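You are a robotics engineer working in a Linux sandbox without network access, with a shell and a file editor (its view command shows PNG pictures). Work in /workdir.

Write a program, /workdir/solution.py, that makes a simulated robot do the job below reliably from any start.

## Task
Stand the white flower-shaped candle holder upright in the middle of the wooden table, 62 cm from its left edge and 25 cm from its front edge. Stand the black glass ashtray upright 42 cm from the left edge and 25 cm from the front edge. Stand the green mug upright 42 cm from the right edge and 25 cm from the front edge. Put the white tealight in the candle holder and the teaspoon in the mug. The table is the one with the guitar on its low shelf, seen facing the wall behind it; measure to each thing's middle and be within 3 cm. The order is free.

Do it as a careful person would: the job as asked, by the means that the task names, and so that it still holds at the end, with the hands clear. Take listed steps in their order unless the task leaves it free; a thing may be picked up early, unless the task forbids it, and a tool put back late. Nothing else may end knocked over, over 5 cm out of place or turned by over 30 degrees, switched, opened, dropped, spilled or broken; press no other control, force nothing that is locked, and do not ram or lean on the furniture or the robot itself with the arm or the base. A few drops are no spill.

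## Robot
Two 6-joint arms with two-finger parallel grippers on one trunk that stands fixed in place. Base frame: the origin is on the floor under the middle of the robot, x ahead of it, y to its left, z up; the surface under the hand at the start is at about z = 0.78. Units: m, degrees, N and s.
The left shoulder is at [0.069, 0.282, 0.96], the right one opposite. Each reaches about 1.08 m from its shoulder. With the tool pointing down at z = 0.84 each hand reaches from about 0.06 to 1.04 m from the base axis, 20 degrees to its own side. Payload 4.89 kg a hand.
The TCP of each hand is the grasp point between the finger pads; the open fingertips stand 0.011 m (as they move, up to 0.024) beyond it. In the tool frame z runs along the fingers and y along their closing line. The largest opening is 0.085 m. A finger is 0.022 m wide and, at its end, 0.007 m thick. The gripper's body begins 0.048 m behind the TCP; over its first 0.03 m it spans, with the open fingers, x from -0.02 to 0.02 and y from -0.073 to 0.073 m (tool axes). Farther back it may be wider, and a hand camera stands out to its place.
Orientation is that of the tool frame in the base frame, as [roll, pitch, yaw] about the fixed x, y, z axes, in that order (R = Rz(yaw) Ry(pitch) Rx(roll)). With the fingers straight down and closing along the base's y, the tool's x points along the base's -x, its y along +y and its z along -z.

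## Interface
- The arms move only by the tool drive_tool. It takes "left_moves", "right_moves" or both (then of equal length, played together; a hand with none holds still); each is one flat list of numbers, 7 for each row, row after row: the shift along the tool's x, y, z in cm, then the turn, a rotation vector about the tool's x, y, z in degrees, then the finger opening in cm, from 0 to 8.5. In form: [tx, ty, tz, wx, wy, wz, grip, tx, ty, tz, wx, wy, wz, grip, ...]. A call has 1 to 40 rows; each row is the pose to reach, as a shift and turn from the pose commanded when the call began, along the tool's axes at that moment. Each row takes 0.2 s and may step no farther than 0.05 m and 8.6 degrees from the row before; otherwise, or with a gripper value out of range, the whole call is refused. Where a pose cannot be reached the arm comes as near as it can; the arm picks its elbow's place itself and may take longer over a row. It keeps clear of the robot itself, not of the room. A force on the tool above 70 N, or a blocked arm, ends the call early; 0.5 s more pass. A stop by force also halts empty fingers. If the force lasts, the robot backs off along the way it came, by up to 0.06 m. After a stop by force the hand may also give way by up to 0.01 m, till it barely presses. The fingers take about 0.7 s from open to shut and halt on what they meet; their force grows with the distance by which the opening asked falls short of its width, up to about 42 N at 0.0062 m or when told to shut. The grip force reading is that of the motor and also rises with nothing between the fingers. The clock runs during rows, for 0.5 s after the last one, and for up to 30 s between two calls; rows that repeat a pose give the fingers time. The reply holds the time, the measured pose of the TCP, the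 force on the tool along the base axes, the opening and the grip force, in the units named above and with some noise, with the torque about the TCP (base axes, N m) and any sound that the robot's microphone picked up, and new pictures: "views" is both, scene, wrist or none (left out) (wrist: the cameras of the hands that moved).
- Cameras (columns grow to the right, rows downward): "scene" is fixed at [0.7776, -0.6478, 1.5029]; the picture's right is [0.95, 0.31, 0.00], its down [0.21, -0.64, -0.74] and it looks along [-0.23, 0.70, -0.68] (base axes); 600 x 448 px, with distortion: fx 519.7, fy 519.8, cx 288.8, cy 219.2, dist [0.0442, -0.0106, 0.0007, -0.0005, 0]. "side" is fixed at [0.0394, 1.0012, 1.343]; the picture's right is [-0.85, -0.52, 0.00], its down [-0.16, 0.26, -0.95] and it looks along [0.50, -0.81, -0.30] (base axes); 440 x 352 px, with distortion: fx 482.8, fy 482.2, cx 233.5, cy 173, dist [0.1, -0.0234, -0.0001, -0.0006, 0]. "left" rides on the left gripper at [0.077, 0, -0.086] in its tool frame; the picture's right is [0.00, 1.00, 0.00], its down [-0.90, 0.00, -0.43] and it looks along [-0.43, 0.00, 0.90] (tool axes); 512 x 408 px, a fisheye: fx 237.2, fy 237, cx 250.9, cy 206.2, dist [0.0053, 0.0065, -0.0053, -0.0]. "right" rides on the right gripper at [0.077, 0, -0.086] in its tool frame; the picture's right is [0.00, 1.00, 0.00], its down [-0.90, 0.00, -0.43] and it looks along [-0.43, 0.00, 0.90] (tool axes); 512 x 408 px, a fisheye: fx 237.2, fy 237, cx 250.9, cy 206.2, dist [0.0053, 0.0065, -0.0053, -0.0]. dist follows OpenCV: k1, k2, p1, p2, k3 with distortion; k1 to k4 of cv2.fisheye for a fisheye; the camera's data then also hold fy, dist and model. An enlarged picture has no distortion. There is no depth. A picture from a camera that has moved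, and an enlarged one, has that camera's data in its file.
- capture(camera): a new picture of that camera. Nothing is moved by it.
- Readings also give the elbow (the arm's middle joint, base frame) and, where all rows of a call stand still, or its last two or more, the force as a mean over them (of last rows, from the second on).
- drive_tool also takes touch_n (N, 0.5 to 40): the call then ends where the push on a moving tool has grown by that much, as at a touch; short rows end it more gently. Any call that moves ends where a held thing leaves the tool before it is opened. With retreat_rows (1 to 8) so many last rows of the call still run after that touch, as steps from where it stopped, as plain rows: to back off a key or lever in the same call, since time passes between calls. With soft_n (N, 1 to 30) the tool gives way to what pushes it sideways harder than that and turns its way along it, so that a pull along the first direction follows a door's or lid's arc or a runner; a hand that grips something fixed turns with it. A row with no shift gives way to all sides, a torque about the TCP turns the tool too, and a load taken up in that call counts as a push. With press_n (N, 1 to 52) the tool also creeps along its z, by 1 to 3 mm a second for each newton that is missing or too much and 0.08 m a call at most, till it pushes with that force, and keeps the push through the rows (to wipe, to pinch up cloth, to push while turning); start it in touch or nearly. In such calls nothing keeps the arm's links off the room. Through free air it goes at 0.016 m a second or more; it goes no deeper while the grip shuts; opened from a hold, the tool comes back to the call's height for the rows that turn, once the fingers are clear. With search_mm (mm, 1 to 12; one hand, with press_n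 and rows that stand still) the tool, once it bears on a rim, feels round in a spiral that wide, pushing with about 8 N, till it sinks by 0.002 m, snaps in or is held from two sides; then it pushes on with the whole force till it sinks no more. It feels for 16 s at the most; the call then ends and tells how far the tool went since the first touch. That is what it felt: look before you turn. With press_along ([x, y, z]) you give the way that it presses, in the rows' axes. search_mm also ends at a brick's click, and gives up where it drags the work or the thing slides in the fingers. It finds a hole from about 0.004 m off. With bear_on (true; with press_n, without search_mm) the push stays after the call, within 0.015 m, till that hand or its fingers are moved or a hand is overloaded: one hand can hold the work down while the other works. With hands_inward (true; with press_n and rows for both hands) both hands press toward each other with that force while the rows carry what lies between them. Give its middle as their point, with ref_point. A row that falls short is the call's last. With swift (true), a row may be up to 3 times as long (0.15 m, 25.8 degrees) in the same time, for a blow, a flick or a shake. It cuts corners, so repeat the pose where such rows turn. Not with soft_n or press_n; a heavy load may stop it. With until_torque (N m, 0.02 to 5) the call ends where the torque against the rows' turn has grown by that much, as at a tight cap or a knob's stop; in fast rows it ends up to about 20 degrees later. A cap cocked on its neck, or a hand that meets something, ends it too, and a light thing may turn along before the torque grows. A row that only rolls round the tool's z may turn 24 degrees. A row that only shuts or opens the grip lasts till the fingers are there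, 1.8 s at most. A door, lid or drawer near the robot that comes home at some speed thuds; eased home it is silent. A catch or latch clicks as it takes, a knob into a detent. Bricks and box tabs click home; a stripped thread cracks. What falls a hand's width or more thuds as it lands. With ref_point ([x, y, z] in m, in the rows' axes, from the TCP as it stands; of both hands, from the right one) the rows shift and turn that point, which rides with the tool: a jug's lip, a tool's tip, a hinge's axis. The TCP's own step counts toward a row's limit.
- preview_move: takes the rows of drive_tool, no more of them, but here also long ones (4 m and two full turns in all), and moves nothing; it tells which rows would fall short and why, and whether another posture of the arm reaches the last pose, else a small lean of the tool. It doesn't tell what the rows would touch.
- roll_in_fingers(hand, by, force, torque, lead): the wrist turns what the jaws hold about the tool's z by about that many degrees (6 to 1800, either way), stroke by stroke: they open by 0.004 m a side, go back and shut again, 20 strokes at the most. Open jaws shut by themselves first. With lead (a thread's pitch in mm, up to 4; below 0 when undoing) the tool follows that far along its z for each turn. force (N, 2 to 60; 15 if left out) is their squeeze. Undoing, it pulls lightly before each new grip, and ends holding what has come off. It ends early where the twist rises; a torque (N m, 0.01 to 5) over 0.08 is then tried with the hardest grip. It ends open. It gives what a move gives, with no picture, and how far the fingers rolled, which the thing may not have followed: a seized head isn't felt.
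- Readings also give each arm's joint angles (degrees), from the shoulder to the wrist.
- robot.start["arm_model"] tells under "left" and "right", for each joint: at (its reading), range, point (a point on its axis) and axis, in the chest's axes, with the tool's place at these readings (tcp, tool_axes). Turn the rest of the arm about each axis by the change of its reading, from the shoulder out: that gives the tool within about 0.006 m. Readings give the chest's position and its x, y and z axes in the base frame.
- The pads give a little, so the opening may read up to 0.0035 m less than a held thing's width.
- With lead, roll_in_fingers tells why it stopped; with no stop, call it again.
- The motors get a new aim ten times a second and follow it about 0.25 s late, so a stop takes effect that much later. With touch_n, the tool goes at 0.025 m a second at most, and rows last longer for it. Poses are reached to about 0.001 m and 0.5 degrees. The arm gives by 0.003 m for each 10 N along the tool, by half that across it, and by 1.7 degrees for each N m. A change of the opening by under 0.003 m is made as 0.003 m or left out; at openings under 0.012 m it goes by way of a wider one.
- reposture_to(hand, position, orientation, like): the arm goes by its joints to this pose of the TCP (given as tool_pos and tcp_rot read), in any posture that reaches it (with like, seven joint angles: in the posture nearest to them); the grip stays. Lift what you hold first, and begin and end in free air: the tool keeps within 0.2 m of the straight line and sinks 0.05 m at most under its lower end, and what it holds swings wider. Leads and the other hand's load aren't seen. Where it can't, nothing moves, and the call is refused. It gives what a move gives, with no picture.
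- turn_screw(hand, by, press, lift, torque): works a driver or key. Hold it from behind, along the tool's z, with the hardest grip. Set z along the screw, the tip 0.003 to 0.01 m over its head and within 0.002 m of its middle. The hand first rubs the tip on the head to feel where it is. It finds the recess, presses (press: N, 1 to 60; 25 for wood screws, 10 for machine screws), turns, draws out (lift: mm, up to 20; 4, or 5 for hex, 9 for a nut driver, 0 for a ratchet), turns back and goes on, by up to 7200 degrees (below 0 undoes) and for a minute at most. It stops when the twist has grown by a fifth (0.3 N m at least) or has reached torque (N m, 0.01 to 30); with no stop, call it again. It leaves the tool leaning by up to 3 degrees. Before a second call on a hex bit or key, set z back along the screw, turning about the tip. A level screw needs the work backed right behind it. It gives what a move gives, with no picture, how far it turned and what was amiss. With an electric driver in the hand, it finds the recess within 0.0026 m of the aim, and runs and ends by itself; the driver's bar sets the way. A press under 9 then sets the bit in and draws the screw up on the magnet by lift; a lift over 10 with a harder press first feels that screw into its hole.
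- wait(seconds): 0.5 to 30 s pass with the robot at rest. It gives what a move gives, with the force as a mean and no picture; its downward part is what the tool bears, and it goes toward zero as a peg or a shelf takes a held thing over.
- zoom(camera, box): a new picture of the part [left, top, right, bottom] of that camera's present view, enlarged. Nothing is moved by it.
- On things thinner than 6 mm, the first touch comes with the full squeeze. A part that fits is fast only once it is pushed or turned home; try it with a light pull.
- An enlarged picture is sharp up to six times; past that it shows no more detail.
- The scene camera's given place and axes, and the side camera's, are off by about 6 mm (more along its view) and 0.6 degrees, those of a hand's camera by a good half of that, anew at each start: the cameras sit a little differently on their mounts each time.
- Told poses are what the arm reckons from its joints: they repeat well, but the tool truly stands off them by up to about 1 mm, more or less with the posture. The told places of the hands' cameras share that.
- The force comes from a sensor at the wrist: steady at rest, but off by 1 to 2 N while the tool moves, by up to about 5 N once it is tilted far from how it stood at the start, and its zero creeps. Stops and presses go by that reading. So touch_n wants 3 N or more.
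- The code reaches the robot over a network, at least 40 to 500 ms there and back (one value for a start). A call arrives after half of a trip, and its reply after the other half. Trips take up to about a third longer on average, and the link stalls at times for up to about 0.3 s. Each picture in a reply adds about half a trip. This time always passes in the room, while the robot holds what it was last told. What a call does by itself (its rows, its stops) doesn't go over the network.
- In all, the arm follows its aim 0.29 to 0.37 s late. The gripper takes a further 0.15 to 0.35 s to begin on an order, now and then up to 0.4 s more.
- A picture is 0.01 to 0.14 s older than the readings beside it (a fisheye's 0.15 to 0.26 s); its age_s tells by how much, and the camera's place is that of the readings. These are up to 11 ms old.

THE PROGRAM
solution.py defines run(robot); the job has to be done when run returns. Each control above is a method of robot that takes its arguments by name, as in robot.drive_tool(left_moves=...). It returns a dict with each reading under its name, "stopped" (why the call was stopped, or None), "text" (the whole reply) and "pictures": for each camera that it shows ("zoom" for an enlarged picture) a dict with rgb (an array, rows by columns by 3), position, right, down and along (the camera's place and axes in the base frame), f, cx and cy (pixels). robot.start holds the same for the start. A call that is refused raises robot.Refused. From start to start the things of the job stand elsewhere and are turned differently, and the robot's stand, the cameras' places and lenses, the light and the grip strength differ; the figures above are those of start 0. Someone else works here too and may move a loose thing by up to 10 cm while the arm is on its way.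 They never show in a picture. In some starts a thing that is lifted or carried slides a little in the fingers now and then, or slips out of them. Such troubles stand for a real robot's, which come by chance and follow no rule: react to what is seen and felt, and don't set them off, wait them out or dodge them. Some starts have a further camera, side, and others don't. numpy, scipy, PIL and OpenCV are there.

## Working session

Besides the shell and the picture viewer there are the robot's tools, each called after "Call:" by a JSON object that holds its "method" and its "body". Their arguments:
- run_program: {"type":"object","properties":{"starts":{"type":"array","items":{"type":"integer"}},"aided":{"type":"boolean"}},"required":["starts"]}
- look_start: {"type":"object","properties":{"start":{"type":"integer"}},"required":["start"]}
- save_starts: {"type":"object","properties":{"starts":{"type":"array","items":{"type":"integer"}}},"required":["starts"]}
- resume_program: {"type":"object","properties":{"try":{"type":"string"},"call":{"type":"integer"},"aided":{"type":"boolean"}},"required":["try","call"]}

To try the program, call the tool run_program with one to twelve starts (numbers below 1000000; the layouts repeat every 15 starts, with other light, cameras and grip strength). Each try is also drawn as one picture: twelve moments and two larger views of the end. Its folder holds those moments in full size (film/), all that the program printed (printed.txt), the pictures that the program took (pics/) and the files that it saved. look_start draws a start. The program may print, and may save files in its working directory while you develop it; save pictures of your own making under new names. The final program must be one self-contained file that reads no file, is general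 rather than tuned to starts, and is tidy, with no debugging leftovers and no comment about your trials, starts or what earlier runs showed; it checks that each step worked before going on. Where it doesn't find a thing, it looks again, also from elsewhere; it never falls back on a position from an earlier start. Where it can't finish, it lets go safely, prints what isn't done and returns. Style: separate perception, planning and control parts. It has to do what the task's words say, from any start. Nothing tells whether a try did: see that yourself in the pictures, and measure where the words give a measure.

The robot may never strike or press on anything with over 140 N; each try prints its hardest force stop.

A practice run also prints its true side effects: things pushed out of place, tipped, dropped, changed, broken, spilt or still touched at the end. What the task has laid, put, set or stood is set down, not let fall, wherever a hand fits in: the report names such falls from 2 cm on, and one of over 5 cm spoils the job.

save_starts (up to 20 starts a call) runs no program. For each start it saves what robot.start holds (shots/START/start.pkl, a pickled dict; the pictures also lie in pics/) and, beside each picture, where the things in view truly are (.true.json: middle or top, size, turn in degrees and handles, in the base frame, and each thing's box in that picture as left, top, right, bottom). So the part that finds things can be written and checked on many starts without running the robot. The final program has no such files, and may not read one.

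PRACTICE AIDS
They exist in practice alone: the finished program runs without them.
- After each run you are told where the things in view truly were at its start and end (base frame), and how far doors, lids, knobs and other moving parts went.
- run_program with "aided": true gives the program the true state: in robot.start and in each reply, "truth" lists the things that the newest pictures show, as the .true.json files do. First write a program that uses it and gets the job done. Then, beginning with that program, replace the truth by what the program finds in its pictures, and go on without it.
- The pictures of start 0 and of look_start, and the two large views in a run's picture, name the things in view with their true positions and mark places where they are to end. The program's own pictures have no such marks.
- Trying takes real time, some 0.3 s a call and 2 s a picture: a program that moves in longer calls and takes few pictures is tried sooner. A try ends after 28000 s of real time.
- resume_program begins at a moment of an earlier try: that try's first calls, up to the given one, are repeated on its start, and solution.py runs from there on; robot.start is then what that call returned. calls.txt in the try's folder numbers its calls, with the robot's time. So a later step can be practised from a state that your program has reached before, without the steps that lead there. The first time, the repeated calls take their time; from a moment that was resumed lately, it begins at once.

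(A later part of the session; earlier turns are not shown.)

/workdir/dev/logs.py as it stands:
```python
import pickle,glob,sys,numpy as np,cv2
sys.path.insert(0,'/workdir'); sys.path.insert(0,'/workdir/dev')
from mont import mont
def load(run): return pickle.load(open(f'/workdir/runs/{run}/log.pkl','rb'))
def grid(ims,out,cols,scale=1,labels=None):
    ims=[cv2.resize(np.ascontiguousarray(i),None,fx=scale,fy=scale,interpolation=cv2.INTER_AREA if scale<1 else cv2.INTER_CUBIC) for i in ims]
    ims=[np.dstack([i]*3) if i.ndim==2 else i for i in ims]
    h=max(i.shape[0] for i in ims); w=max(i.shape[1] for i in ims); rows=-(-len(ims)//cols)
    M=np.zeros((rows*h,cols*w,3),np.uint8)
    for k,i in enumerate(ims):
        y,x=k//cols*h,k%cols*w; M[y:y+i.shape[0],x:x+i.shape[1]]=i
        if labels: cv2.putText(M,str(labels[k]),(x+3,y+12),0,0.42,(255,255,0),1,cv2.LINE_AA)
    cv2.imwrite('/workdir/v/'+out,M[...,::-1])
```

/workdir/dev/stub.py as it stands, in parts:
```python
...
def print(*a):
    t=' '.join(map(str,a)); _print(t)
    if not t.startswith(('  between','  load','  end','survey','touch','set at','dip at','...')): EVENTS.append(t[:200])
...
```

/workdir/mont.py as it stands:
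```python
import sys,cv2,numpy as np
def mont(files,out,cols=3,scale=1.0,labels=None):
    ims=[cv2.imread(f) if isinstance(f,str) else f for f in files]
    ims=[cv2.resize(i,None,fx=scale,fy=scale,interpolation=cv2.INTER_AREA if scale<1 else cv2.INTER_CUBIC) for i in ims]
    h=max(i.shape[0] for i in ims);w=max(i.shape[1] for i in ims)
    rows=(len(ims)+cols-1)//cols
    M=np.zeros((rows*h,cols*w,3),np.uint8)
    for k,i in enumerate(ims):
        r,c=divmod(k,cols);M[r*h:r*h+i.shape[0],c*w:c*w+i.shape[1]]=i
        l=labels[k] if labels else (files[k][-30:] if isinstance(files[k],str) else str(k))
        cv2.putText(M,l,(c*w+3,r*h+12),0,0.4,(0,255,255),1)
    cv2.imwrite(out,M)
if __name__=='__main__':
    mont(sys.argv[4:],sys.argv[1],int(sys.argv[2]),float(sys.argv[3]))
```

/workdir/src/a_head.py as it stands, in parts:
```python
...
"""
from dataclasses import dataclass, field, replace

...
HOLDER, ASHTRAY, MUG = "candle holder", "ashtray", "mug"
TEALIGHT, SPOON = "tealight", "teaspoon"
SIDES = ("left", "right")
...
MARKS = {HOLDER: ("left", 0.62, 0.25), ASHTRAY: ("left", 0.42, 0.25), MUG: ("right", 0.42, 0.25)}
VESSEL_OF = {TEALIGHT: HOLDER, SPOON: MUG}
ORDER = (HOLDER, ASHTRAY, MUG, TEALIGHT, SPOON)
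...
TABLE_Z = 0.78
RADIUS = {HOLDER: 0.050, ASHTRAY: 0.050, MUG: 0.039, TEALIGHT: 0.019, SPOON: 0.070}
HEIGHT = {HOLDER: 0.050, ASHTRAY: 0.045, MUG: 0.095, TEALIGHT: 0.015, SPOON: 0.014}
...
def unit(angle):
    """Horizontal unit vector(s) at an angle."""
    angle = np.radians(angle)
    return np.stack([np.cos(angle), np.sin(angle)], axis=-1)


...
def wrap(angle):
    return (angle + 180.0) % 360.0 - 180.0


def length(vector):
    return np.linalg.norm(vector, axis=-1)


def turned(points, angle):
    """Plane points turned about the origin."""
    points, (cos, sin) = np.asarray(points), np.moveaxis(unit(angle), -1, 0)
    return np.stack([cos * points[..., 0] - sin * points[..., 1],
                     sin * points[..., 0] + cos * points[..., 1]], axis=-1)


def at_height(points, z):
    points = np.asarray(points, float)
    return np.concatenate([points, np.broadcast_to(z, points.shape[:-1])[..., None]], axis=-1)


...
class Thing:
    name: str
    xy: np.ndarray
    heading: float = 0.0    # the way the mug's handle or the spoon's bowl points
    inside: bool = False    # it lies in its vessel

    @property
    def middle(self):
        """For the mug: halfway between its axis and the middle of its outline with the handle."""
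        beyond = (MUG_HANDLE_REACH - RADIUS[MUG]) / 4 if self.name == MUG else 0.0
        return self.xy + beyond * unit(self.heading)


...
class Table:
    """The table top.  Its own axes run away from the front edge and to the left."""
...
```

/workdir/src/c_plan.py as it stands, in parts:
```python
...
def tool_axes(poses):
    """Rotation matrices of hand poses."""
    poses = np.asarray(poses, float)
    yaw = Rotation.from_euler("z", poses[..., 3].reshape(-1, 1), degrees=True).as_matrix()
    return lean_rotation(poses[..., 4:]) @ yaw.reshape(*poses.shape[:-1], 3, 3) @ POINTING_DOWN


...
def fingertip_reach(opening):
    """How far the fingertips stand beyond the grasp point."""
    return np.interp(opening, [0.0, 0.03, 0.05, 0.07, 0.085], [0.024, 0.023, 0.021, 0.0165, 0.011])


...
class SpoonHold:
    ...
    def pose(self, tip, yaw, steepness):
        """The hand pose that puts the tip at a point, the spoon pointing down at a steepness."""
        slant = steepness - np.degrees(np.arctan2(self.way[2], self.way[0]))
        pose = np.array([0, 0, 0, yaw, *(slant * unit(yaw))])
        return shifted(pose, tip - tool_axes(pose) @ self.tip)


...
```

View /workdir/v/a.png

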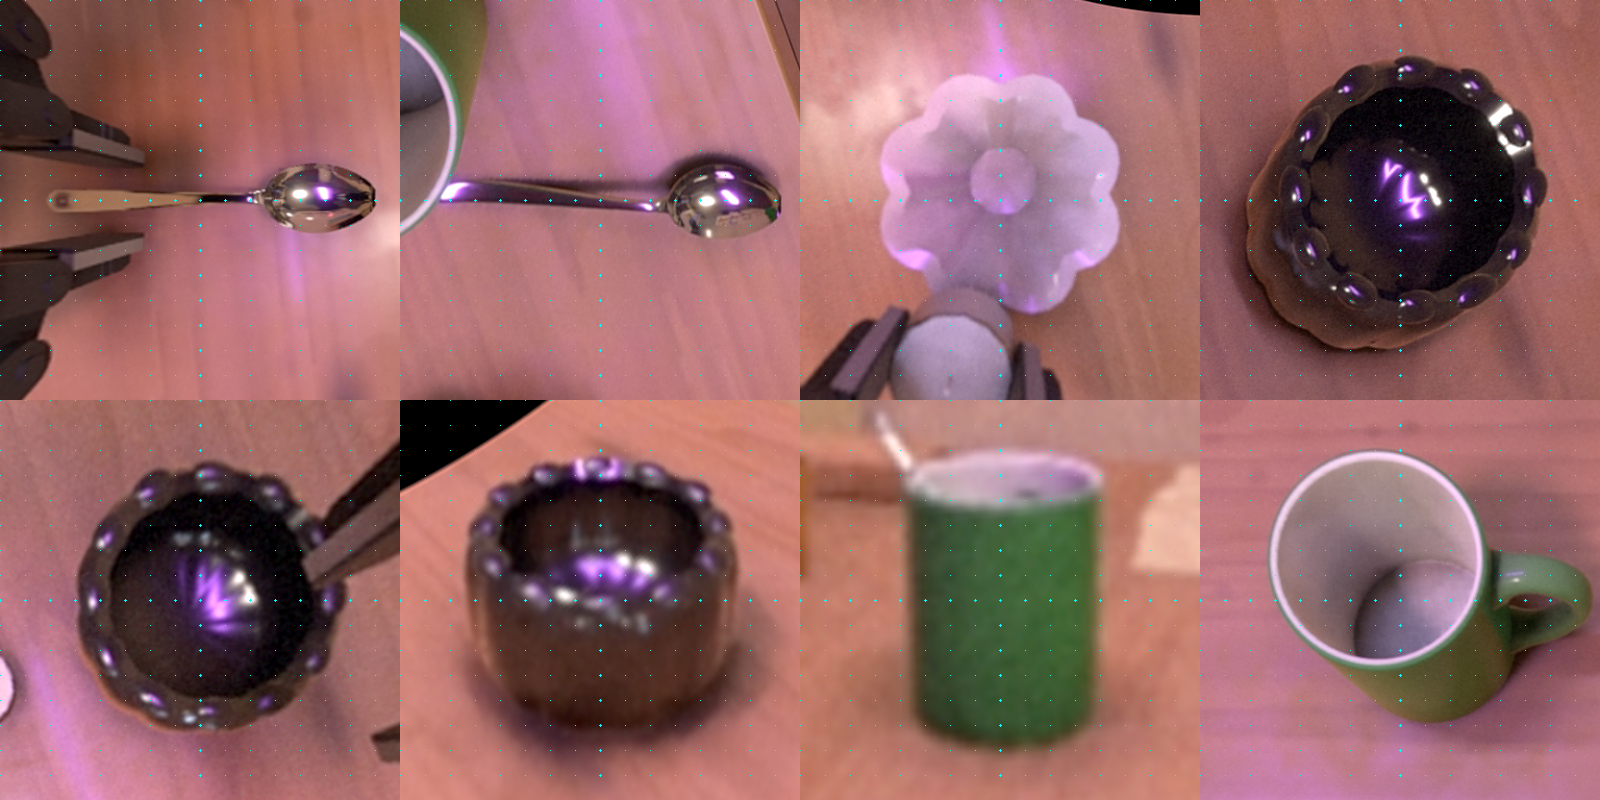

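```bash
cd /workdir && cat > src/b_see.py <<'E'
# ============================================================================
# Perception
# ============================================================================
# A colour is three logarithms: green over red, blue over red, and brightness.
# A thing is found by laying its outline over a picture and comparing the colours
# just inside and just outside it, which holds up under shadow, glare and tinted light.

WHITER = np.array([3.2, 2.8, 2.0])
GREENER = np.array([5.0, 0.0, 0.0])
DARKER = np.array([0.0, 0.0, -2.2])

# Outer walls as (radius, height) from the foot up.
PROFILES = {MUG: [(0.037, 0.002), (0.039, 0.094)],
            ASHTRAY: [(0.044, 0.002), (0.049, 0.012), (0.050, 0.041)],
            HOLDER: [(0.024, 0.0), (0.050, 0.050)],
            TEALIGHT: [(0.019, 0.0), (0.019, 0.015)]}
LEAST_MATCH = {MUG: 0.5, ASHTRAY: 0.5, HOLDER: 0.5, TEALIGHT: 0.6, SPOON: 0.4}


def ring(radius, height, count=32):
    return at_height(radius * unit(np.arange(count) * 360.0 / count), height)


def stood(points, places):
    """A thing's own points in the room, for each of some places (x, y, heading)."""
    places = np.asarray(places, float)[..., None, :]
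    return at_height(turned(points[:, :2], places[..., 2]) + places[..., :2], points[:, 2] + TABLE_Z)


def mean_of_seen(values):
    """The mean along the last axis; it is marked down where much is hidden (NaN)."""
    seen = np.isfinite(values).sum(axis=-1)
    return np.nansum(values, axis=-1) / np.maximum(seen, 0.7 * values.shape[-1])


class View:
    """A hand camera's picture, read as colours at points in the room."""

    def __init__(self, picture, pose, opening):
        self.picture, self.position = picture, np.array(picture["position"])
        self.axes = np.array([picture["right"], picture["down"], picture["along"]])
        self.is_fisheye = picture.get("model") == "fisheye"
        smooth = cv2.GaussianBlur(picture["rgb"].astype(np.float32), (0, 0), 0.6 if self.is_fisheye else 1.2)
        red, green, blue = np.moveaxis(np.log(smooth + 8), -1, 0)
        self.colours = np.dstack([green - red, blue - red, green])
        if self.is_fisheye:
            rows, columns = np.indices(green.shape)
            self.colours[np.hypot(columns - picture["cx"], rows - picture["cy"]) > 0.48 * green.shape[1]] = np.nan
        for part in self.hand_parts(opening):
            self.blank(pose[:3] + part @ tool_axes(pose).T)

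    @staticmethod
    def hand_parts(opening):
        """Corner points, in the tool frame, of the parts of the hand that hide the table."""
        def box(*spans):
            return np.stack(np.meshgrid(*spans), axis=-1).reshape(-1, 3)

        half, tip = opening / 2, fingertip_reach(opening)
        fingers = [box([-0.013, 0.013], [side * (half - 0.002), side * (half + 0.015)], [tip - 0.05, tip + 0.003])
                   for side in (-1, 1)]
        return fingers + [box([-0.06, 0.018], np.linspace(-0.2, 0.2, 21), [-0.07, tip - 0.037])]

    def pixels(self, points):
        picture = self.picture
        x, y, z = np.moveaxis((points - self.position) @ self.axes.T, -1, 0)
        if self.is_fisheye:
            off_axis = np.hypot(x, y) + 1e-9
            angle = np.arctan2(off_axis, z)
            scale = angle * np.polyval([*picture["dist"][::-1], 1.0], angle ** 2) / off_axis
        else:
            scale = 1 / np.maximum(z, 0.01)
        return np.stack([picture["f"] * x * scale + picture["cx"],
                         picture.get("fy", picture["f"]) * y * scale + picture["cy"]], axis=-1)

    def pixel_size(self, point):
        return length(point - self.position) / self.picture["f"]

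    def colour_at(self, points):
        """NaN where the camera does not see a point."""
        pixels = self.pixels(points).astype(np.float32).reshape(-1, points.shape[-2], 2)
        colours = cv2.remap(self.colours, pixels, None, cv2.INTER_LINEAR, borderValue=(np.nan,) * 3)
        return colours.reshape(*points.shape[:-1], 3)

    def blank(self, points):
        """Leave the part of the picture that a convex body covers out of further searches."""
        hull = cv2.convexHull(np.round(self.pixels(points)).astype(np.int32))
        cv2.fillConvexPoly(self.colours, hull, (np.nan,) * 3)

    def without(self, things):
        """A copy in which these things are blanked."""
        view = copy(self)
        view.colours = self.colours.copy()
        for thing in things:
            if thing.name in PROFILES and not thing.inside:
                body = np.vstack([ring(radius + 0.002, height) for radius, height in PROFILES[thing.name]])
                view.blank(stood(body, thing.place))
            if thing.name == MUG:
                view.blank(stood(MUG_HANDLE * [1.05, 1.5, 1], thing.place))
        return view


@dataclass
class Outline:
    """Points on a thing's edge, with the outward directions there, in the thing's own frame."""
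    points: np.ndarray
    normals: np.ndarray
    cue: np.ndarray = None      # how its colour differs from what lies around it
    turn_step: float = 0.0      # degrees in which its heading is searched; none for a round one

    def pairs(self, width):
        return np.vstack([self.points - width * self.normals, self.points + width * self.normals])

    def steps(self, view, pairs):
        inside, outside = np.split(view.colour_at(pairs), 2, axis=-2)
        return inside - outside

    def match(self, view, pairs):
        """From 0 for no such edge to 1 for a clear one all round."""
        return mean_of_seen(np.tanh(self.steps(view, pairs) @ self.cue))


def circle_outline(radius, height, cue, count=32):
    return Outline(ring(radius, height, count), ring(1.0, 0.0, count), cue)


def petal_outline():
    """The holder's rim: eight petals."""
    angles = np.arange(48) * 7.5 + 3.75
    petals = 0.031 * unit(np.round(angles / 45) * 45)
    normals = unit(np.round(angles / 45) * 45 + 2.7 * (angles - np.round(angles / 45) * 45))
    return Outline(at_height(petals + 0.019 * normals, HEIGHT[HOLDER]), at_height(normals, 0.0), WHITER, 7.0)


def silhouette(name, camera, cue):
    """The outline of a round upright vessel, seen from a point in its own frame."""
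    body = np.vstack([ring(radius, height, 72) for radius, height in PROFILES[name]])
    ray = body.mean(axis=0) - camera
    ray = ray / length(ray)
    sideways = np.cross(ray, [0.6, 0.8, 0.0])
    sideways = sideways / length(sideways)
    normals = unit(np.arange(40) * 9.0) @ np.array([sideways, np.cross(ray, sideways)])
    sights = (body - camera) / ((body - camera) @ ray)[:, None]
    return Outline(body[np.argmax(sights @ normals.T, axis=0)], normals, cue)


class SpoonOutline(Outline):
    """Polished steel mirrors the room, so any colour but that of its surroundings counts."""
    BOWL, HANDLE = 20, 14       # points round the bowl, and along each side of the handle
    BOWL_MIDDLE = 0.048

    def __init__(self):
        around = unit(np.linspace(-150, 150, self.BOWL))
        bowl = at_height(around * [0.022, 0.014] + [self.BOWL_MIDDLE, 0.0], 0.008)
        bowl_normals = around / [0.022, 0.014]
        along = np.linspace(-0.062, 0.018, self.HANDLE)
        arch = np.interp(along, [-0.07, -0.03, -0.005, 0.012, 0.026], [0.002, 0.009, 0.013, 0.012, 0.007])
        self.spine = np.column_stack([along, 0 * along, arch])
        half_width = np.interp(along, [-0.055, 0.015], [0.0045, 0.002])[:, None]
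        left = np.tile([0.0, 1.0, 0.0], (self.HANDLE, 1))
        super().__init__(np.vstack([bowl, self.spine + half_width * left, self.spine - half_width * left]),
                         np.vstack([at_height(bowl_normals / length(bowl_normals)[:, None], 0.0), left, -left]),
                         turn_step=0.8 / 0.001 * 0.001)

    def pairs(self, width):
        pairs = super().pairs(width)
        pairs[self.BOWL:len(self.points)] = np.tile(self.spine, (2, 1))
        return pairs

    @staticmethod
    def strangeness(steps):
        green, blue, bright = np.moveaxis(steps, -1, 0)
        return np.tanh(5.0 * green + 0.6 * np.abs(blue) + 1.6 * np.abs(bright))

    def match(self, view, pairs):
        bowl, left, right = np.split(self.strangeness(self.steps(view, pairs)),
                                     [self.BOWL, self.BOWL + self.HANDLE], axis=-1)
        parts = np.array([mean_of_seen(bowl), mean_of_seen(np.minimum(left, right))])
        return (parts.min(axis=0) + parts.mean(axis=0)) / 2


MUG_HANDLE = np.array([(out, side, height) for side in (-0.004, 0.004) for out, height in
                       [(0.047, 0.078), (0.06, 0.077), (0.07, 0.066), (0.072, 0.05), (0.064, 0.033), (0.05, 0.024)]])
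SPOON_OUTLINE = SpoonOutline()
ROUGH_OUTLINES = {MUG: circle_outline(0.043, 0.06, GREENER, 16), ASHTRAY: circle_outline(0.052, 0.03, DARKER, 16),
                  HOLDER: circle_outline(0.047, 0.05, WHITER, 16), TEALIGHT: circle_outline(0.019, 0.015, WHITER, 12),
                  SPOON: circle_outline(0.019, 0.008, GREENER + DARKER / 3, 12)}


def outline_of(name, view, xy):
    if name in (MUG, ASHTRAY):
        return silhouette(name, view.position - at_height(xy, TABLE_Z), ROUGH_OUTLINES[name].cue)
    if name == TEALIGHT:
        return circle_outline(RADIUS[TEALIGHT], HEIGHT[TEALIGHT], WHITER)
    return petal_outline() if name == HOLDER else SPOON_OUTLINE


def lattice(*axes):
    return np.stack(np.meshgrid(*axes), axis=-1).reshape(-1, len(axes))


def fit_outline(view, outline, start, steps, pose=stood):
    """Move an outline from start, in ever finer steps, to where it fits the picture best.

    steps gives each coordinate's step for a millimetre; pose turns coordinates into points in the room."""
    best = np.asarray(start, float)
    finest = max(0.0012, 1.1 * view.pixel_size(pose(outline.points, best).mean(axis=0)))
    moves = lattice(*[np.arange(-2, 3) * step if step else [0.0] for step in steps])
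    for millimetres in (5.0, 2.5, 1.2, 0.6):
        trials = best + millimetres * moves
        matches = outline.match(view, pose(outline.pairs(max(finest, 0.001 * millimetres)), trials))
        weights = np.exp((matches - matches.max()) * 80)
        best = trials[matches.argmax()] if millimetres > 1 else weights @ trials / weights.sum()
    return best, float(outline.match(view, pose(outline.pairs(1.5 * finest), best)))


def likely_spots(view, name, spots, count):
    """The few spots at which something of a thing's size and colour shows."""
    rough = ROUGH_OUTLINES[name]
    matches = rough.match(view, stood(rough.pairs(0.011 if name in MARKS else 0.008), at_height(spots, 0.0)))
    chosen = []
    while len(chosen) < count and matches.max() > 0.2:
        chosen.append(spots[matches.argmax()])
        matches = np.where(length(spots - chosen[-1]) < 0.025, 0.0, matches)
    return chosen


def is_green(view, points):
    green, blue, _ = np.moveaxis(view.colour_at(points), -1, 0)
    return (green > -0.05) & (green - blue > 0.25)


def mug_heading(view, xy):
    """Which way the handle points, and how much of it shows."""
    places = at_height(np.tile(xy, (72, 1)), np.arange(72) * 5.0)
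    rest = view.without([])
    rest.blank(stood(np.vstack([ring(0.042, 0.0), ring(0.042, HEIGHT[MUG])]), [*xy, 0.0]))
    shown = ndimage.uniform_filter1d(is_green(rest, stood(MUG_HANDLE, places)).mean(axis=-1), 3, mode="wrap")
    return wrap(places[shown.argmax(), 2]), shown.max()


def fit_thing(view, name, spot):
    """The thing that fits best near a likely spot, and how well."""
    outline = outline_of(name, view, spot)
    if name == SPOON:
        bowls = lattice(spot[0] + np.arange(-2, 3) * 0.004, spot[1] + np.arange(-2, 3) * 0.004, np.arange(0, 360, 4.0))
        trials = at_height(bowls[:, :2] - outline.BOWL_MIDDLE * unit(bowls[:, 2]), bowls[:, 2])
    else:
        trials = lattice(spot[0] + np.arange(-4, 5) * 0.005, spot[1] + np.arange(-4, 5) * 0.005,
                         [0.0, 15.0, 30.0] if name == HOLDER else [0.0])
    start = trials[outline.match(view, stood(outline.pairs(0.005), trials)).argmax()]
    outline = outline_of(name, view, start[:2])
    place, match = fit_outline(view, outline, start, [0.001, 0.001, outline.turn_step])
    return Thing(name, place[:2], wrap(place[2])), match


def search(view, name, spots):
    """Sightings (thing, match) of a thing at some of the spots."""
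    return [fit_thing(view, name, spot) for spot in likely_spots(view, name, spots, 6 if name == SPOON else 3)]
E
python3 - <<'E'
p='/workdir/src/a_head.py'; s=open(p).read()
s=s.replace("from dataclasses import","from copy import copy\nfrom dataclasses import")
s=s.replace('''    @property
    def middle(self):''','''    @property
    def place(self):
        return np.array([*self.xy, self.heading])

    @property
    def middle(self):''')
open(p,'w').write(s)
p='/workdir/src/b_see.py'; s=open(p).read()
s=s.replace("turn_step=0.8 / 0.001 * 0.001","turn_step=0.8").replace("WHITER, 7.0)","WHITER, 1.5)")
open(p,'w').write(s)
E
cat > dev/env.py <<'E'
import sys,pickle,glob,time,os
sys.path.insert(0,'/workdir/dev')
from logs import *
for f in ('a_head','b_see','c_plan'): exec(compile(open(f'/workdir/src/{f}.py').read(),f,'exec'))
RUNS=[os.path.basename(p) for p in sorted(glob.glob('/workdir/runs/00[789]_*'))]
def true_thing(l,n):
    T=l['truth'][n]; xy=np.array(T['centre'][:2])
    if n==MUG: xy=xy-0.019*unit(T['yaw'])
    return Thing(n,xy,T['yaw'],n in VESSEL_OF and T['centre'][2]>0.82)
def true_table(l):
    c=l['truth']['guitar table']['top']; return Table(0,c[0]-0.25,c[0]+0.25,c[1]-0.622,c[1]+0.622)
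def view_of(l): return View(l['picture'],l['pose'],l['opening'])
def shown(v):
    im=v.picture['rgb'].copy(); m=np.isnan(v.colours[...,0]); im[m]=im[m]//2+np.array([0,60,60],np.uint8); return im
def draw(im,v,pts,col=(0,255,0)):
    for u in v.pixels(pts): 
        if abs(u).max()<5000: cv2.circle(im,(int(u[0]*8),int(u[1]*8)),5,col,-1,cv2.LINE_AA,3)
E
python3 - <<'E'
exec(open('/workdir/dev/env.py').read())
ims=[];lab=[]
for r,t,k in [('008_start1','survey',1),('009_start8','runup:candle holder',0),('009_start7','runup:tealight',0),('009_start11','runup:ashtray',0),('009_start13','runup:teaspoon',0),('009_start13','runup:mug',0)]:
    l=[l for l in load(r) if l['tag']==t][k]; v=view_of(l); im=shown(v); spots=true_table(l).grid(0.008,0.0)
    for n in (ORDER if t=='survey' else [t.split(':')[1]]):
        t0=time.time(); S=sorted(search(v,n,spots),key=lambda s:-s[1]); T=true_thing(l,n)
        print(r,t,n,[(np.round((s.xy-T.xy)*1000).tolist(),round(m,2)) for s,m in S],round(wrap(S[0][0].heading-T.heading)),round(time.time()-t0,2))
        s=S[0][0]; draw(im,v,stood(outline_of(n,v,s.xy).points,s.place))
    ims.append(im)
grid(ims,'a.png',3)
E
```

```text
008_start1 survey candle holder [([-1.0, 0.0], 0.99), ([124.0, -399.0], 0.83), ([-12.0, -279.0], 0.34)] 157 0.04
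008_start1 survey ashtray [([-7.0, -5.0], 0.88), ([-6.0, -5.0], 0.87), ([-7.0, -5.0], 0.87)] 147 0.02
008_start1 survey mug [([-1.0, -1.0], 0.78), ([-115.0, 359.0], 0.35), ([131.0, 432.0], 0.24)] 90 0.02
008_start1 survey tealight [([-3.0, -1.0], 1.0), ([164.0, 319.0], 0.9), ([210.0, 356.0], 0.71)] -30 0.02
008_start1 survey teaspoon [([-5.0, -2.0], 0.77), ([302.0, 313.0], 0.6), ([96.0, -213.0], 0.54), ([96.0, -213.0], 0.54), ([74.0, 0.0], 0.49), ([95.0, -201.0], 0.48)] 2 0.11
009_start8 runup:candle holder candle holder [([-1.0, 3.0], 0.99), ([192.0, -672.0], 0.58), ([169.0, -584.0], 0.55)] 158 0.03
009_start7 runup:tealight tealight [([1.0, -1.0], 1.0), ([-21.0, 43.0], 0.35), ([-17.0, 68.0], 0.3)] -71 0.02
009_start11 runup:ashtray ashtray [([-5.0, -2.0], 0.55), ([-3.0, -4.0], 0.54), ([16.0, 59.0], 0.16)] 124 0.02
009_start13 runup:teaspoon teaspoon [([-2.0, -5.0], 0.73), ([186.0, -78.0], 0.3), ([182.0, -79.0], 0.27), ([189.0, -79.0], 0.25), ([205.0, -70.0], 0.19), ([155.0, -69.0], 0.15)] 0 0.09
009_start13 runup:mug mug [([-7.0, -6.0], 0.6), ([-7.0, -6.0], 0.6), ([-165.0, 3.0], 0.18)] 90 0.02
```

View /workdir/v/a.png

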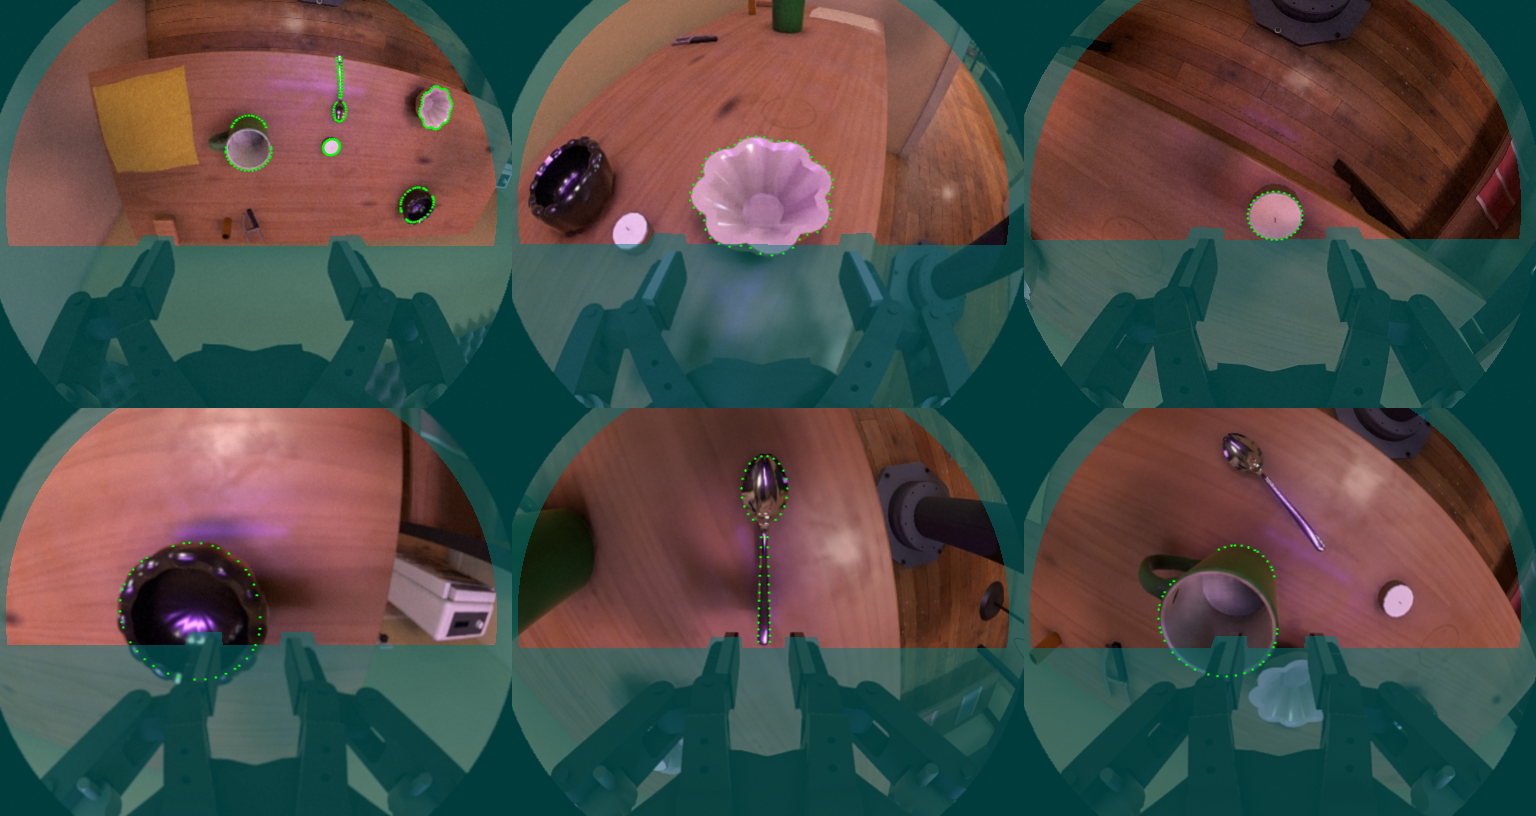

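```bash
cd /workdir && python3 - <<'E'
p='/workdir/src/b_see.py'; s=open(p).read()
s=s.replace('''    def __init__(self, picture, pose, opening):
        self.picture, self.position = picture, np.array(picture["position"])
''','''    def __init__(self, picture, pose, opening, mount_error):
        self.picture, self.pose, self.opening = picture, pose, opening
        self.position = picture["position"] + tool_axes(pose) @ mount_error
''')
s=s.replace('''        for part in self.hand_parts(opening):
            self.blank(pose[:3] + part @ tool_axes(pose).T)

    @staticmethod
    def hand_parts(opening):
        """Corner points, in the tool frame, of the parts of the hand that hide the table."""
        def box(*spans):
            return np.stack(np.meshgrid(*spans), axis=-1).reshape(-1, 3)

        half, tip = opening / 2, fingertip_reach(opening)
        fingers = [box([-0.013, 0.013], [side * (half - 0.002), side * (half + 0.015)], [tip - 0.05, tip + 0.003])
                   for side in (-1, 1)]
        return fingers + [box([-0.06, 0.018], np.linspace(-0.2, 0.2, 21), [-0.07, tip - 0.037])]
''','''
    def from_tool(self, points):
        return self.pose[:3] + points @ tool_axes(self.pose).T

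    def blank_hand(self):
        half, tip = self.opening / 2, fingertip_reach(self.opening)
        for side in (-1, 1):
            across = side * np.array([half - 0.001, half + 0.014])
            self.blank(self.from_tool(lattice([-0.012, 0.012], across, [tip - 0.05, tip + 0.002])))
        self.blank(self.from_tool(lattice([-0.04, 0.016], [-0.075, 0.0, 0.075], [-0.085, tip - 0.046])))
''')
s=s.replace('''def lattice(*axes):
    return np.stack(np.meshgrid(*axes), axis=-1).reshape(-1, len(axes))


''','')
s=s.replace('''def ring(radius''','''def lattice(*axes):
    return np.stack(np.meshgrid(*axes), axis=-1).reshape(-1, len(axes))


def ring(radius''')
s=s.replace('''def likely_spots(''','''def mount_error(view):
    """By how much the camera sits off its told place, judged by where it sees its own open fingers."""
    half, tip = view.opening / 2, fingertip_reach(view.opening)
    edges = [((0.011, half + 0.001, tip), (0.011, half + 0.006, tip), (0.6, 0.0, 0.8)),
             ((0.009, half, tip), (-0.009, half, tip), (0.0, -0.9, 0.45)),
             ((-0.011, half, tip - 0.003), (-0.011, half, tip - 0.03), (-0.45, -0.9, 0.0)),
             ((0.011, half + 0.007, tip - 0.002), (0.011, half + 0.007, tip - 0.008), (0.45, 0.9, 0.0))]
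    points = np.vstack([np.linspace(start, end, 6) for start, end, _ in edges])
    normals = np.repeat([normal for _, _, normal in edges], 6, axis=0)
    mirror = [1, -1, 1]
    fingers = Outline(np.vstack([points, points * mirror]), np.vstack([normals, normals * mirror]), DARKER / 2)
    shift, match = fit_outline(view, fingers, np.zeros(3), [0.001] * 3,
                               lambda points, shifts: view.from_tool(points + shifts[..., None, :]))
    return -shift, match


def likely_spots(''')
s=s.replace("max(0.0012, 1.1","max(0.0008, 1.1")
open(p,'w').write(s)
p='/workdir/dev/env.py'; s=open(p).read()
s=s.replace("def view_of(l): return View(l['picture'],l['pose'],l['opening'])","""def view_of(l,err=np.zeros(3),hand=True):
    v=View(l['picture'],l['pose'],l['opening'],err)
    if hand: v.blank_hand()
    return v
def calib(L):
    return {s:mount_error(view_of([l for l in L if l['tag']=='survey' and l['side']==s][0],hand=False))[0] for s in SIDES}""")
open(p,'w').write(s)
E
python3 - <<'E'
exec(open('/workdir/dev/env.py').read())
A=[];ims=[]
for r in RUNS:
    L=load(r); row=[]
    for s in SIDES:
        E=[mount_error(view_of(l,hand=False)) for l in L if l['tag']=='survey' and l['side']==s]
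        e=np.array([x[0] for x in E])*1000; A.append(e.mean(0)); row.append(f"{np.round(e.mean(0),1)} sd {np.round(e.std(0),1)} m {min(x[1] for x in E):.2f}")
    print(r,*row)
print(np.mean(A,0),np.std(A,0))
for r,t in [('008_start1','survey'),('009_start13','runup:teaspoon'),('009_start13','runup:mug'),('009_start11','runup:tealight')]:
    L=load(r); C=calib(L); l=[l for l in L if l['tag']==t][0]; v=view_of(l,C[l['side']]); l['picture']['rgb']=np.clip(255*(l['picture']['rgb']/200.)**0.6,0,255).astype(np.uint8); ims.append(shown(v)[150:])
grid(ims,'a.png',2,1.5)
E
```

```text
007_start0 [ 0.9 -1.9  3.1] sd [0.4 0.4 0.4] m 0.78 [ 3.2 -0.8 -0.3] sd [0.3 0.2 0.4] m 0.72
008_start1 [-2.7  0.4  4. ] sd [0.4 0.3 0.6] m 0.76 [-0.3  0.1 -1.4] sd [0.2 0.2 0.2] m 0.69
008_start2 [-0.7 -0.8  3.6] sd [0.2 0.3 0.4] m 0.75 [-1.3  2.4  6.4] sd [0.3 0.3 0.3] m 0.69
008_start3 [-0.   3.   5.1] sd [0.2 0.2 0.3] m 0.74 [-3.4  2.   6.4] sd [0.2 0.4 0.4] m 0.68
008_start4 [-1.5 -2.9 -0.1] sd [0.2 0.2 0.2] m 0.72 [ 0.7 -3.2  2.4] sd [0.4 0.4 0.3] m 0.72
009_start10 [ 2.2 -0.3  2.7] sd [0.2 0.3 0.2] m 0.80 [-3.5 -1.4 12. ] sd [0.2 0.4 0.2] m 0.76
009_start11 [-2.3 -1.1  3.1] sd [0.3 0.2 0.4] m 0.71 [ 3.8 -2.6 -5.5] sd [0.4 0.2 0.8] m 0.70
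009_start12 [ 2.6  1.8 -2.8] sd [0.3 0.2 0.1] m 0.75 [ 1.7  0.3 -2. ] sd [0.2 0.2 0.3] m 0.68
009_start13 [ 1.7  1.7 -0.4] sd [0.2 0.3 0.6] m 0.76 [-5.9 -0.4 -0.8] sd [0.2 0.5 0.3] m 0.67
009_start14 [-0.8 -1.5  8. ] sd [0.1 0.3 0.1] m 0.76 [-4.5  4.5  3.2] sd [0.2 0.1 0.3] m 0.71
009_start5 [1.3 1.3 4.6] sd [0.3 0.4 0.3] m 0.79 [0.1 0.5 0.5] sd [0.3 0.3 0.3] m 0.69
009_start6 [-6.4  1.9  7.7] sd [0.3 0.5 0.4] m 0.76 [1.  1.4 2.6] sd [0.1 0.4 0.2] m 0.70
009_start7 [ 0.5 -4.4  6. ] sd [0.3 0.3 0.3] m 0.76 [-1.2  1.6  6.4] sd [0.2 0.4 0.2] m 0.73
009_start8 [4.7 1.  1.7] sd [0.3 0.3 0.4] m 0.77 [ 0.8  0.4 -2.1] sd [0.2 0.2 0.2] m 0.68
009_start9 [-0.8  0.8  1.5] sd [0.2 0.4 0.2] m 0.75 [-3.2 -0.   4.8] sd [0.4 0.3 0.3] m 0.68
[-0.44342376  0.13068738  2.67755568] [2.66445397 1.93587934 3.71653082]
```

View /workdir/v/a.png

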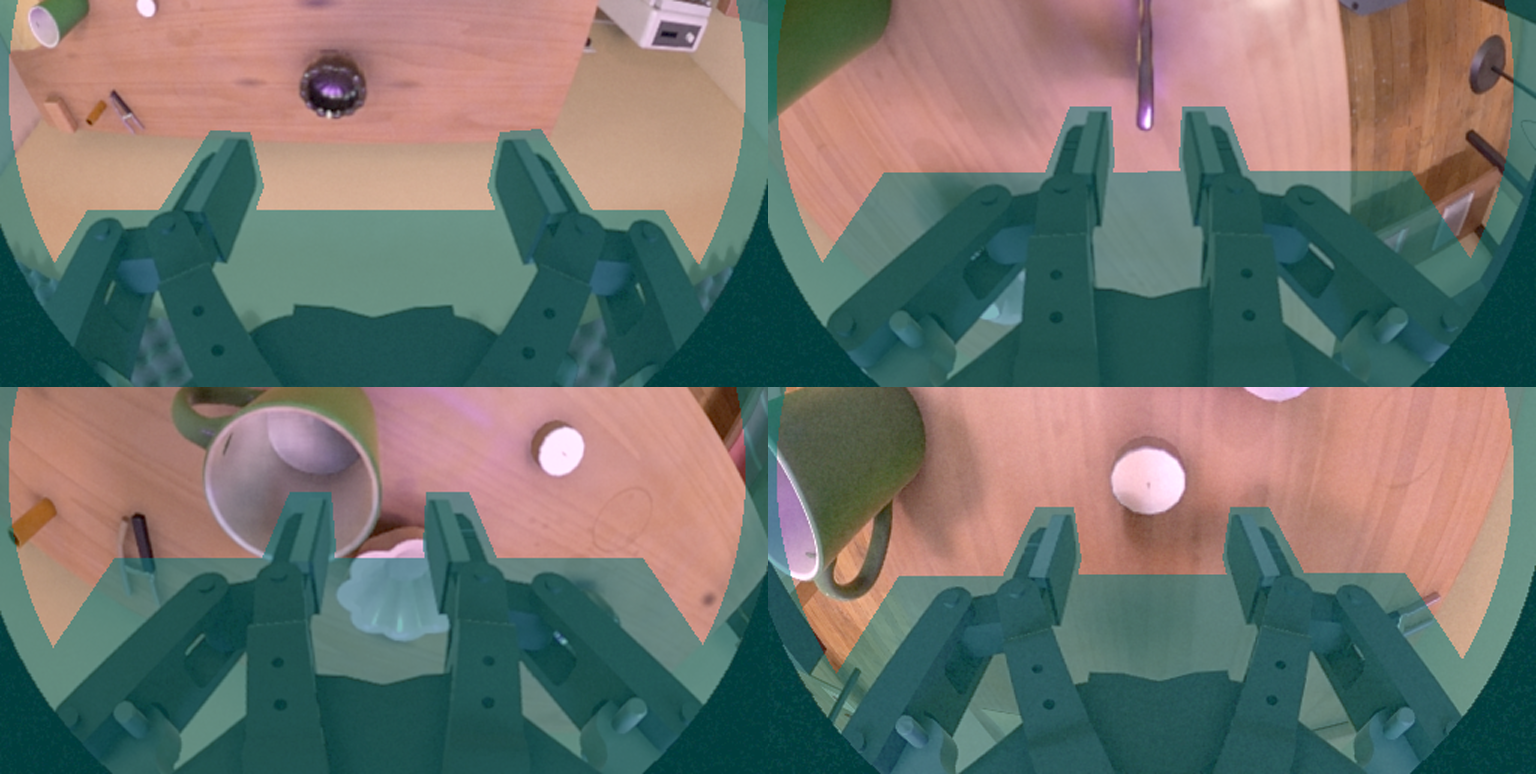

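```bash
cd /workdir && cat > dev/tclose.py <<'E'
exec(open('/workdir/dev/env.py').read())
from collections import defaultdict
R=defaultdict(list)
for r in RUNS:
    L=load(r); C=calib(L)
    for l in L:
        kind,_,n=l['tag'].partition(':')
        if kind not in('hover','runup','carry') or n=='None': continue
        T=true_thing(l,n); spots=true_table(l).grid(0.008,0.0); spots=spots[length(spots-T.xy)<0.17]
        for mode,e in (('raw',np.zeros(3)),('cal',C[l['side']]),('cal2',C[l['side']]-[-0.0004,0,0.0027])):
            v=view_of(l,e).without([true_thing(l,o) for o in ORDER if o!=n and not(kind=='carry' and o in VESSEL_OF)])
            S=sorted(search(v,n,spots),key=lambda s:-s[1])
            if not S: print('none',r,l['tag']); continue
            s,m=S[0]; d=turned(s.xy-T.xy,-l['pose'][3])*1000; false=max([x[1] for x in S if length(x[0].xy-T.xy)>0.03],default=0)
            R[kind,n,mode].append([*d,m,false,wrap(s.heading-T.heading) if n==SPOON else 0])
            if mode=='cal2' and (length(d)>5 or m<0.55): print(r,l['tag'],np.round(d),round(m,2),l['truth'][n]['tilt'])
for k in sorted(R):
    a=np.array(R[k]); print(*k,len(a),'mean',np.round(a[:,:2].mean(0),1),'sd',np.round(a[:,:2].std(0),1),'max',round(length(a[:,:2]).max(),1),'match',np.round([a[:,2].min(),np.median(a[:,2])],2),'false',round(a[:,3].max(),2),'hd',round(abs(a[:,4]).max(),1))
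E
python3 dev/tclose.py
```

```text
007_start0 hover:ashtray [1. 2.] 0.53 0
007_start0 hover:mug [ 0. -2.] 0.51 0
007_start0 carry:candle holder [39. 65.] 0.18 0
008_start1 hover:ashtray [-3.  3.] 0.48 0
008_start1 hover:mug [1. 0.] 0.48 0
008_start1 hover:mug [2. 1.] 0.46 0
008_start2 hover:mug [ 1. -2.] 0.48 0
008_start2 hover:ashtray [-2.  3.] 0.48 0
008_start3 hover:mug [ 1. -3.] 0.51 0
008_start3 carry:mug [-1. -6.] 0.59 0
008_start4 hover:mug [1. 0.] 0.5 0
008_start4 carry:mug [-2. -4.] 0.5 0
009_start10 hover:mug [2. 0.] 0.4 0
009_start10 runup:mug [-2. -3.] 0.42 0
009_start10 carry:mug [-3. -3.] 0.52 0
009_start10 hover:ashtray [-1.  5.] 0.55 0
009_start10 runup:ashtray [16. 11.] 0.57 0
009_start10 carry:candle holder [-0.  1.] 0.41 0
009_start11 runup:ashtray [-3. -2.] 0.5 0
009_start12 hover:mug [-1. -3.] 0.45 0
009_start12 runup:mug [ 2. -1.] 0.46 0
009_start12 hover:teaspoon [-0. -2.] 0.55 176
009_start12 carry:mug [-2. -5.] 0.56 0
009_start12 carry:candle holder [ -4. -45.] 0.18 0
009_start13 runup:ashtray [-1. -4.] 0.48 0
009_start13 hover:mug [ 1. -2.] 0.54 0
009_start13 runup:mug [ 2. -2.] 0.43 0
009_start13 carry:candle holder [-21. -41.] 0.21 0
009_start13 carry:mug [-3. -5.] 0.55 0
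009_start14 hover:mug [ 2. -1.] 0.48 0
009_start14 runup:mug [ 2. -1.] 0.44 0
009_start5 hover:mug [1. 1.] 0.46 0
009_start5 runup:mug [0. 0.] 0.49 0
009_start5 carry:mug [-2. -4.] 0.55 0
009_start5 carry:candle holder [-2.  0.] 0.47 0
009_start6 runup:ashtray [-1.  5.] 0.54 0
009_start6 hover:mug [ 2. -0.] 0.45 0
009_start6 runup:mug [ 1. -0.] 0.42 0
009_start6 carry:candle holder [19. 66.] 0.18 0
009_start7 hover:mug [1. 0.] 0.45 0
009_start7 runup:mug [-2. -4.] 0.42 0
009_start7 carry:mug [-3. -2.] 0.5 0
009_start7 runup:ashtray [0. 3.] 0.55 0
009_start8 hover:mug [-1. -1.] 0.51 0
009_start8 runup:mug [-1. -1.] 0.53 0
009_start8 hover:ashtray [-2.  5.] 0.51 0
009_start8 runup:ashtray [-5. 11.] 0.49 0
009_start8 carry:candle holder [-67.  51.] 0.23 0
009_start8 hover:ashtray [-1.  2.] 0.49 0
009_start8 runup:ashtray [-1.  2.] 0.46 0
009_start9 hover:mug [ 3. -2.] 0.45 0
009_start9 runup:mug [ 3. -2.] 0.42 0
009_start9 runup:ashtray [17.  9.] 0.62 0
carry candle holder cal 14 mean [-11.4  -1.5] sd [21.4 30.8] max 86.9 match [0.17 0.52] false 0.22 hd 0.0
carry candle holder cal2 14 mean [-2.7  6.8] sd [22.  31.9] max 84.3 match [0.18 0.52] false 0.23 hd 0.0
carry candle holder raw 14 mean [ 1.2 11.4] sd [22.4 33.3] max 92.0 match [0.15 0.43] false 0.22 hd 0.0
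carry mug cal 14 mean [-1.3 -1.7] sd [0.5 1. ] max 3.7 match [0.67 0.73] false 0.24 hd 0.0
carry mug cal2 14 mean [-1.9 -3.8] sd [0.7 1. ] max 5.9 match [0.5  0.58] false 0.26 hd 0.0
carry mug raw 14 mean [-2.9 -4.4] sd [2.8 5.2] max 14.4 match [0.38 0.59] false 0.23 hd 0.0
hover ashtray cal 15 mean [-1.   1.1] sd [1.3 2.2] max 4.4 match [0.5  0.55] false 0.24 hd 0.0
hover ashtray cal2 15 mean [-0.5  2.2] sd [1.6 1.9] max 5.2 match [0.48 0.57] false 0.26 hd 0.0
hover ashtray raw 15 mean [1.  2.3] sd [4.3 2.8] max 13.0 match [0.47 0.55] false 0.23 hd 0.0
hover candle holder cal 17 mean [-2.  -0.1] sd [1.  0.9] max 3.7 match [0.97 0.98] false 0.52 hd 0.0
hover candle holder cal2 17 mean [-0.8 -0.1] sd [1.  0.9] max 2.5 match [0.97 0.98] false 0.51 hd 0.0
hover candle holder raw 17 mean [-0.3 -0.5] sd [2.1 2.4] max 7.7 match [0.96 0.98] false 0.51 hd 0.0
hover mug cal 16 mean [-1.4 -1.3] sd [0.9 0.9] max 3.4 match [0.51 0.56] false 0.25 hd 0.0
hover mug cal2 16 mean [ 0.8 -0.9] sd [1.1 1.1] max 3.2 match [0.4  0.48] false 0.0 hd 0.0
hover mug raw 16 mean [-0.8 -0.9] sd [2.4 2.4] max 7.2 match [0.39 0.52] false 0.0 hd 0.0
hover tealight cal 15 mean [-2.2 -0.6] sd [0.5 0.8] max 3.3 match [0.95 0.99] false 0.57 hd 0.0
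hover tealight cal2 15 mean [-1.6 -0.6] sd [0.5 0.8] max 3.0 match [0.97 0.99] false 0.4 hd 0.0
hover tealight raw 15 mean [-1.7 -0.4] sd [2.5 1.9] max 8.7 match [0.97 0.99] false 0.57 hd 0.0
hover teaspoon cal 21 mean [ 0.8 -0.6] sd [0.8 0.5] max 2.8 match [0.54 0.73] false 0.52 hd 4.1
hover teaspoon cal2 21 mean [ 0.1 -0.6] sd [1.  0.6] max 3.6 match [0.55 0.74] false 0.47 hd 3.9
hover teaspoon raw 21 mean [-0.2 -0.8] sd [2.8 1.9] max 6.3 match [0.54 0.73] false 0.49 hd 4.1
runup ashtray cal 10 mean [-1.6  1.3] sd [3.2 4. ] max 12.1 match [0.48 0.51] false 0.21 hd 0.0
runup ashtray cal2 10 mean [2.4 3.2] sd [7.3 5.5] max 19.5 match [0.46 0.54] false 0.19 hd 0.0
runup ashtray raw 10 mean [2.9 2.2] sd [7.9 4.5] max 18.5 match [0.47 0.5 ] false 0.23 hd 0.0
runup candle holder cal 11 mean [-2.5 -0.1] sd [0.8 0.5] max 3.9 match [0.96 0.98] false 0.28 hd 0.0
runup candle holder cal2 11 mean [-1.8 -0. ] sd [0.7 0.6] max 3.0 match [0.92 0.96] false 0.29 hd 0.0
runup candle holder raw 11 mean [-0.9 -0.6] sd [2.1 2.4] max 7.6 match [0.72 0.96] false 0.27 hd 0.0
runup mug cal 10 mean [-1.6 -1.4] sd [0.7 0.6] max 3.0 match [0.52 0.58] false 0.0 hd 0.0
runup mug cal2 10 mean [ 0.2 -1.4] sd [1.6 1.2] max 4.1 match [0.42 0.44] false 0.21 hd 0.0
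runup mug raw 10 mean [-1. -1.] sd [2.5 2.3] max 7.5 match [0.39 0.48] false 0.0 hd 0.0
runup tealight cal 10 mean [-2.5 -0. ] sd [0.6 1. ] max 4.2 match [0.7  0.95] false 0.35 hd 0.0
runup tealight cal2 10 mean [-1.5 -0.1] sd [0.6 0.9] max 3.1 match [0.74 0.98] false 0.43 hd 0.0
runup tealight raw 10 mean [-1.6  0.1] sd [3.1 1.7] max 8.9 match [0.65 0.96] false 0.39 hd 0.0
runup teaspoon cal 16 mean [0.8 0. ] sd [1.2 0.8] max 4.9 match [0.51 0.72] false 0.48 hd 3.4
runup teaspoon cal2 16 mean [-0.2 -0.1] sd [0.9 0.8] max 3.2 match [0.55 0.73] false 0.46 hd 4.2
runup teaspoon raw 16 mean [ 0.6 -0.3] sd [4.5 2.1] max 13.0 match [0.38 0.73] false 0.46 hd 5.6
```

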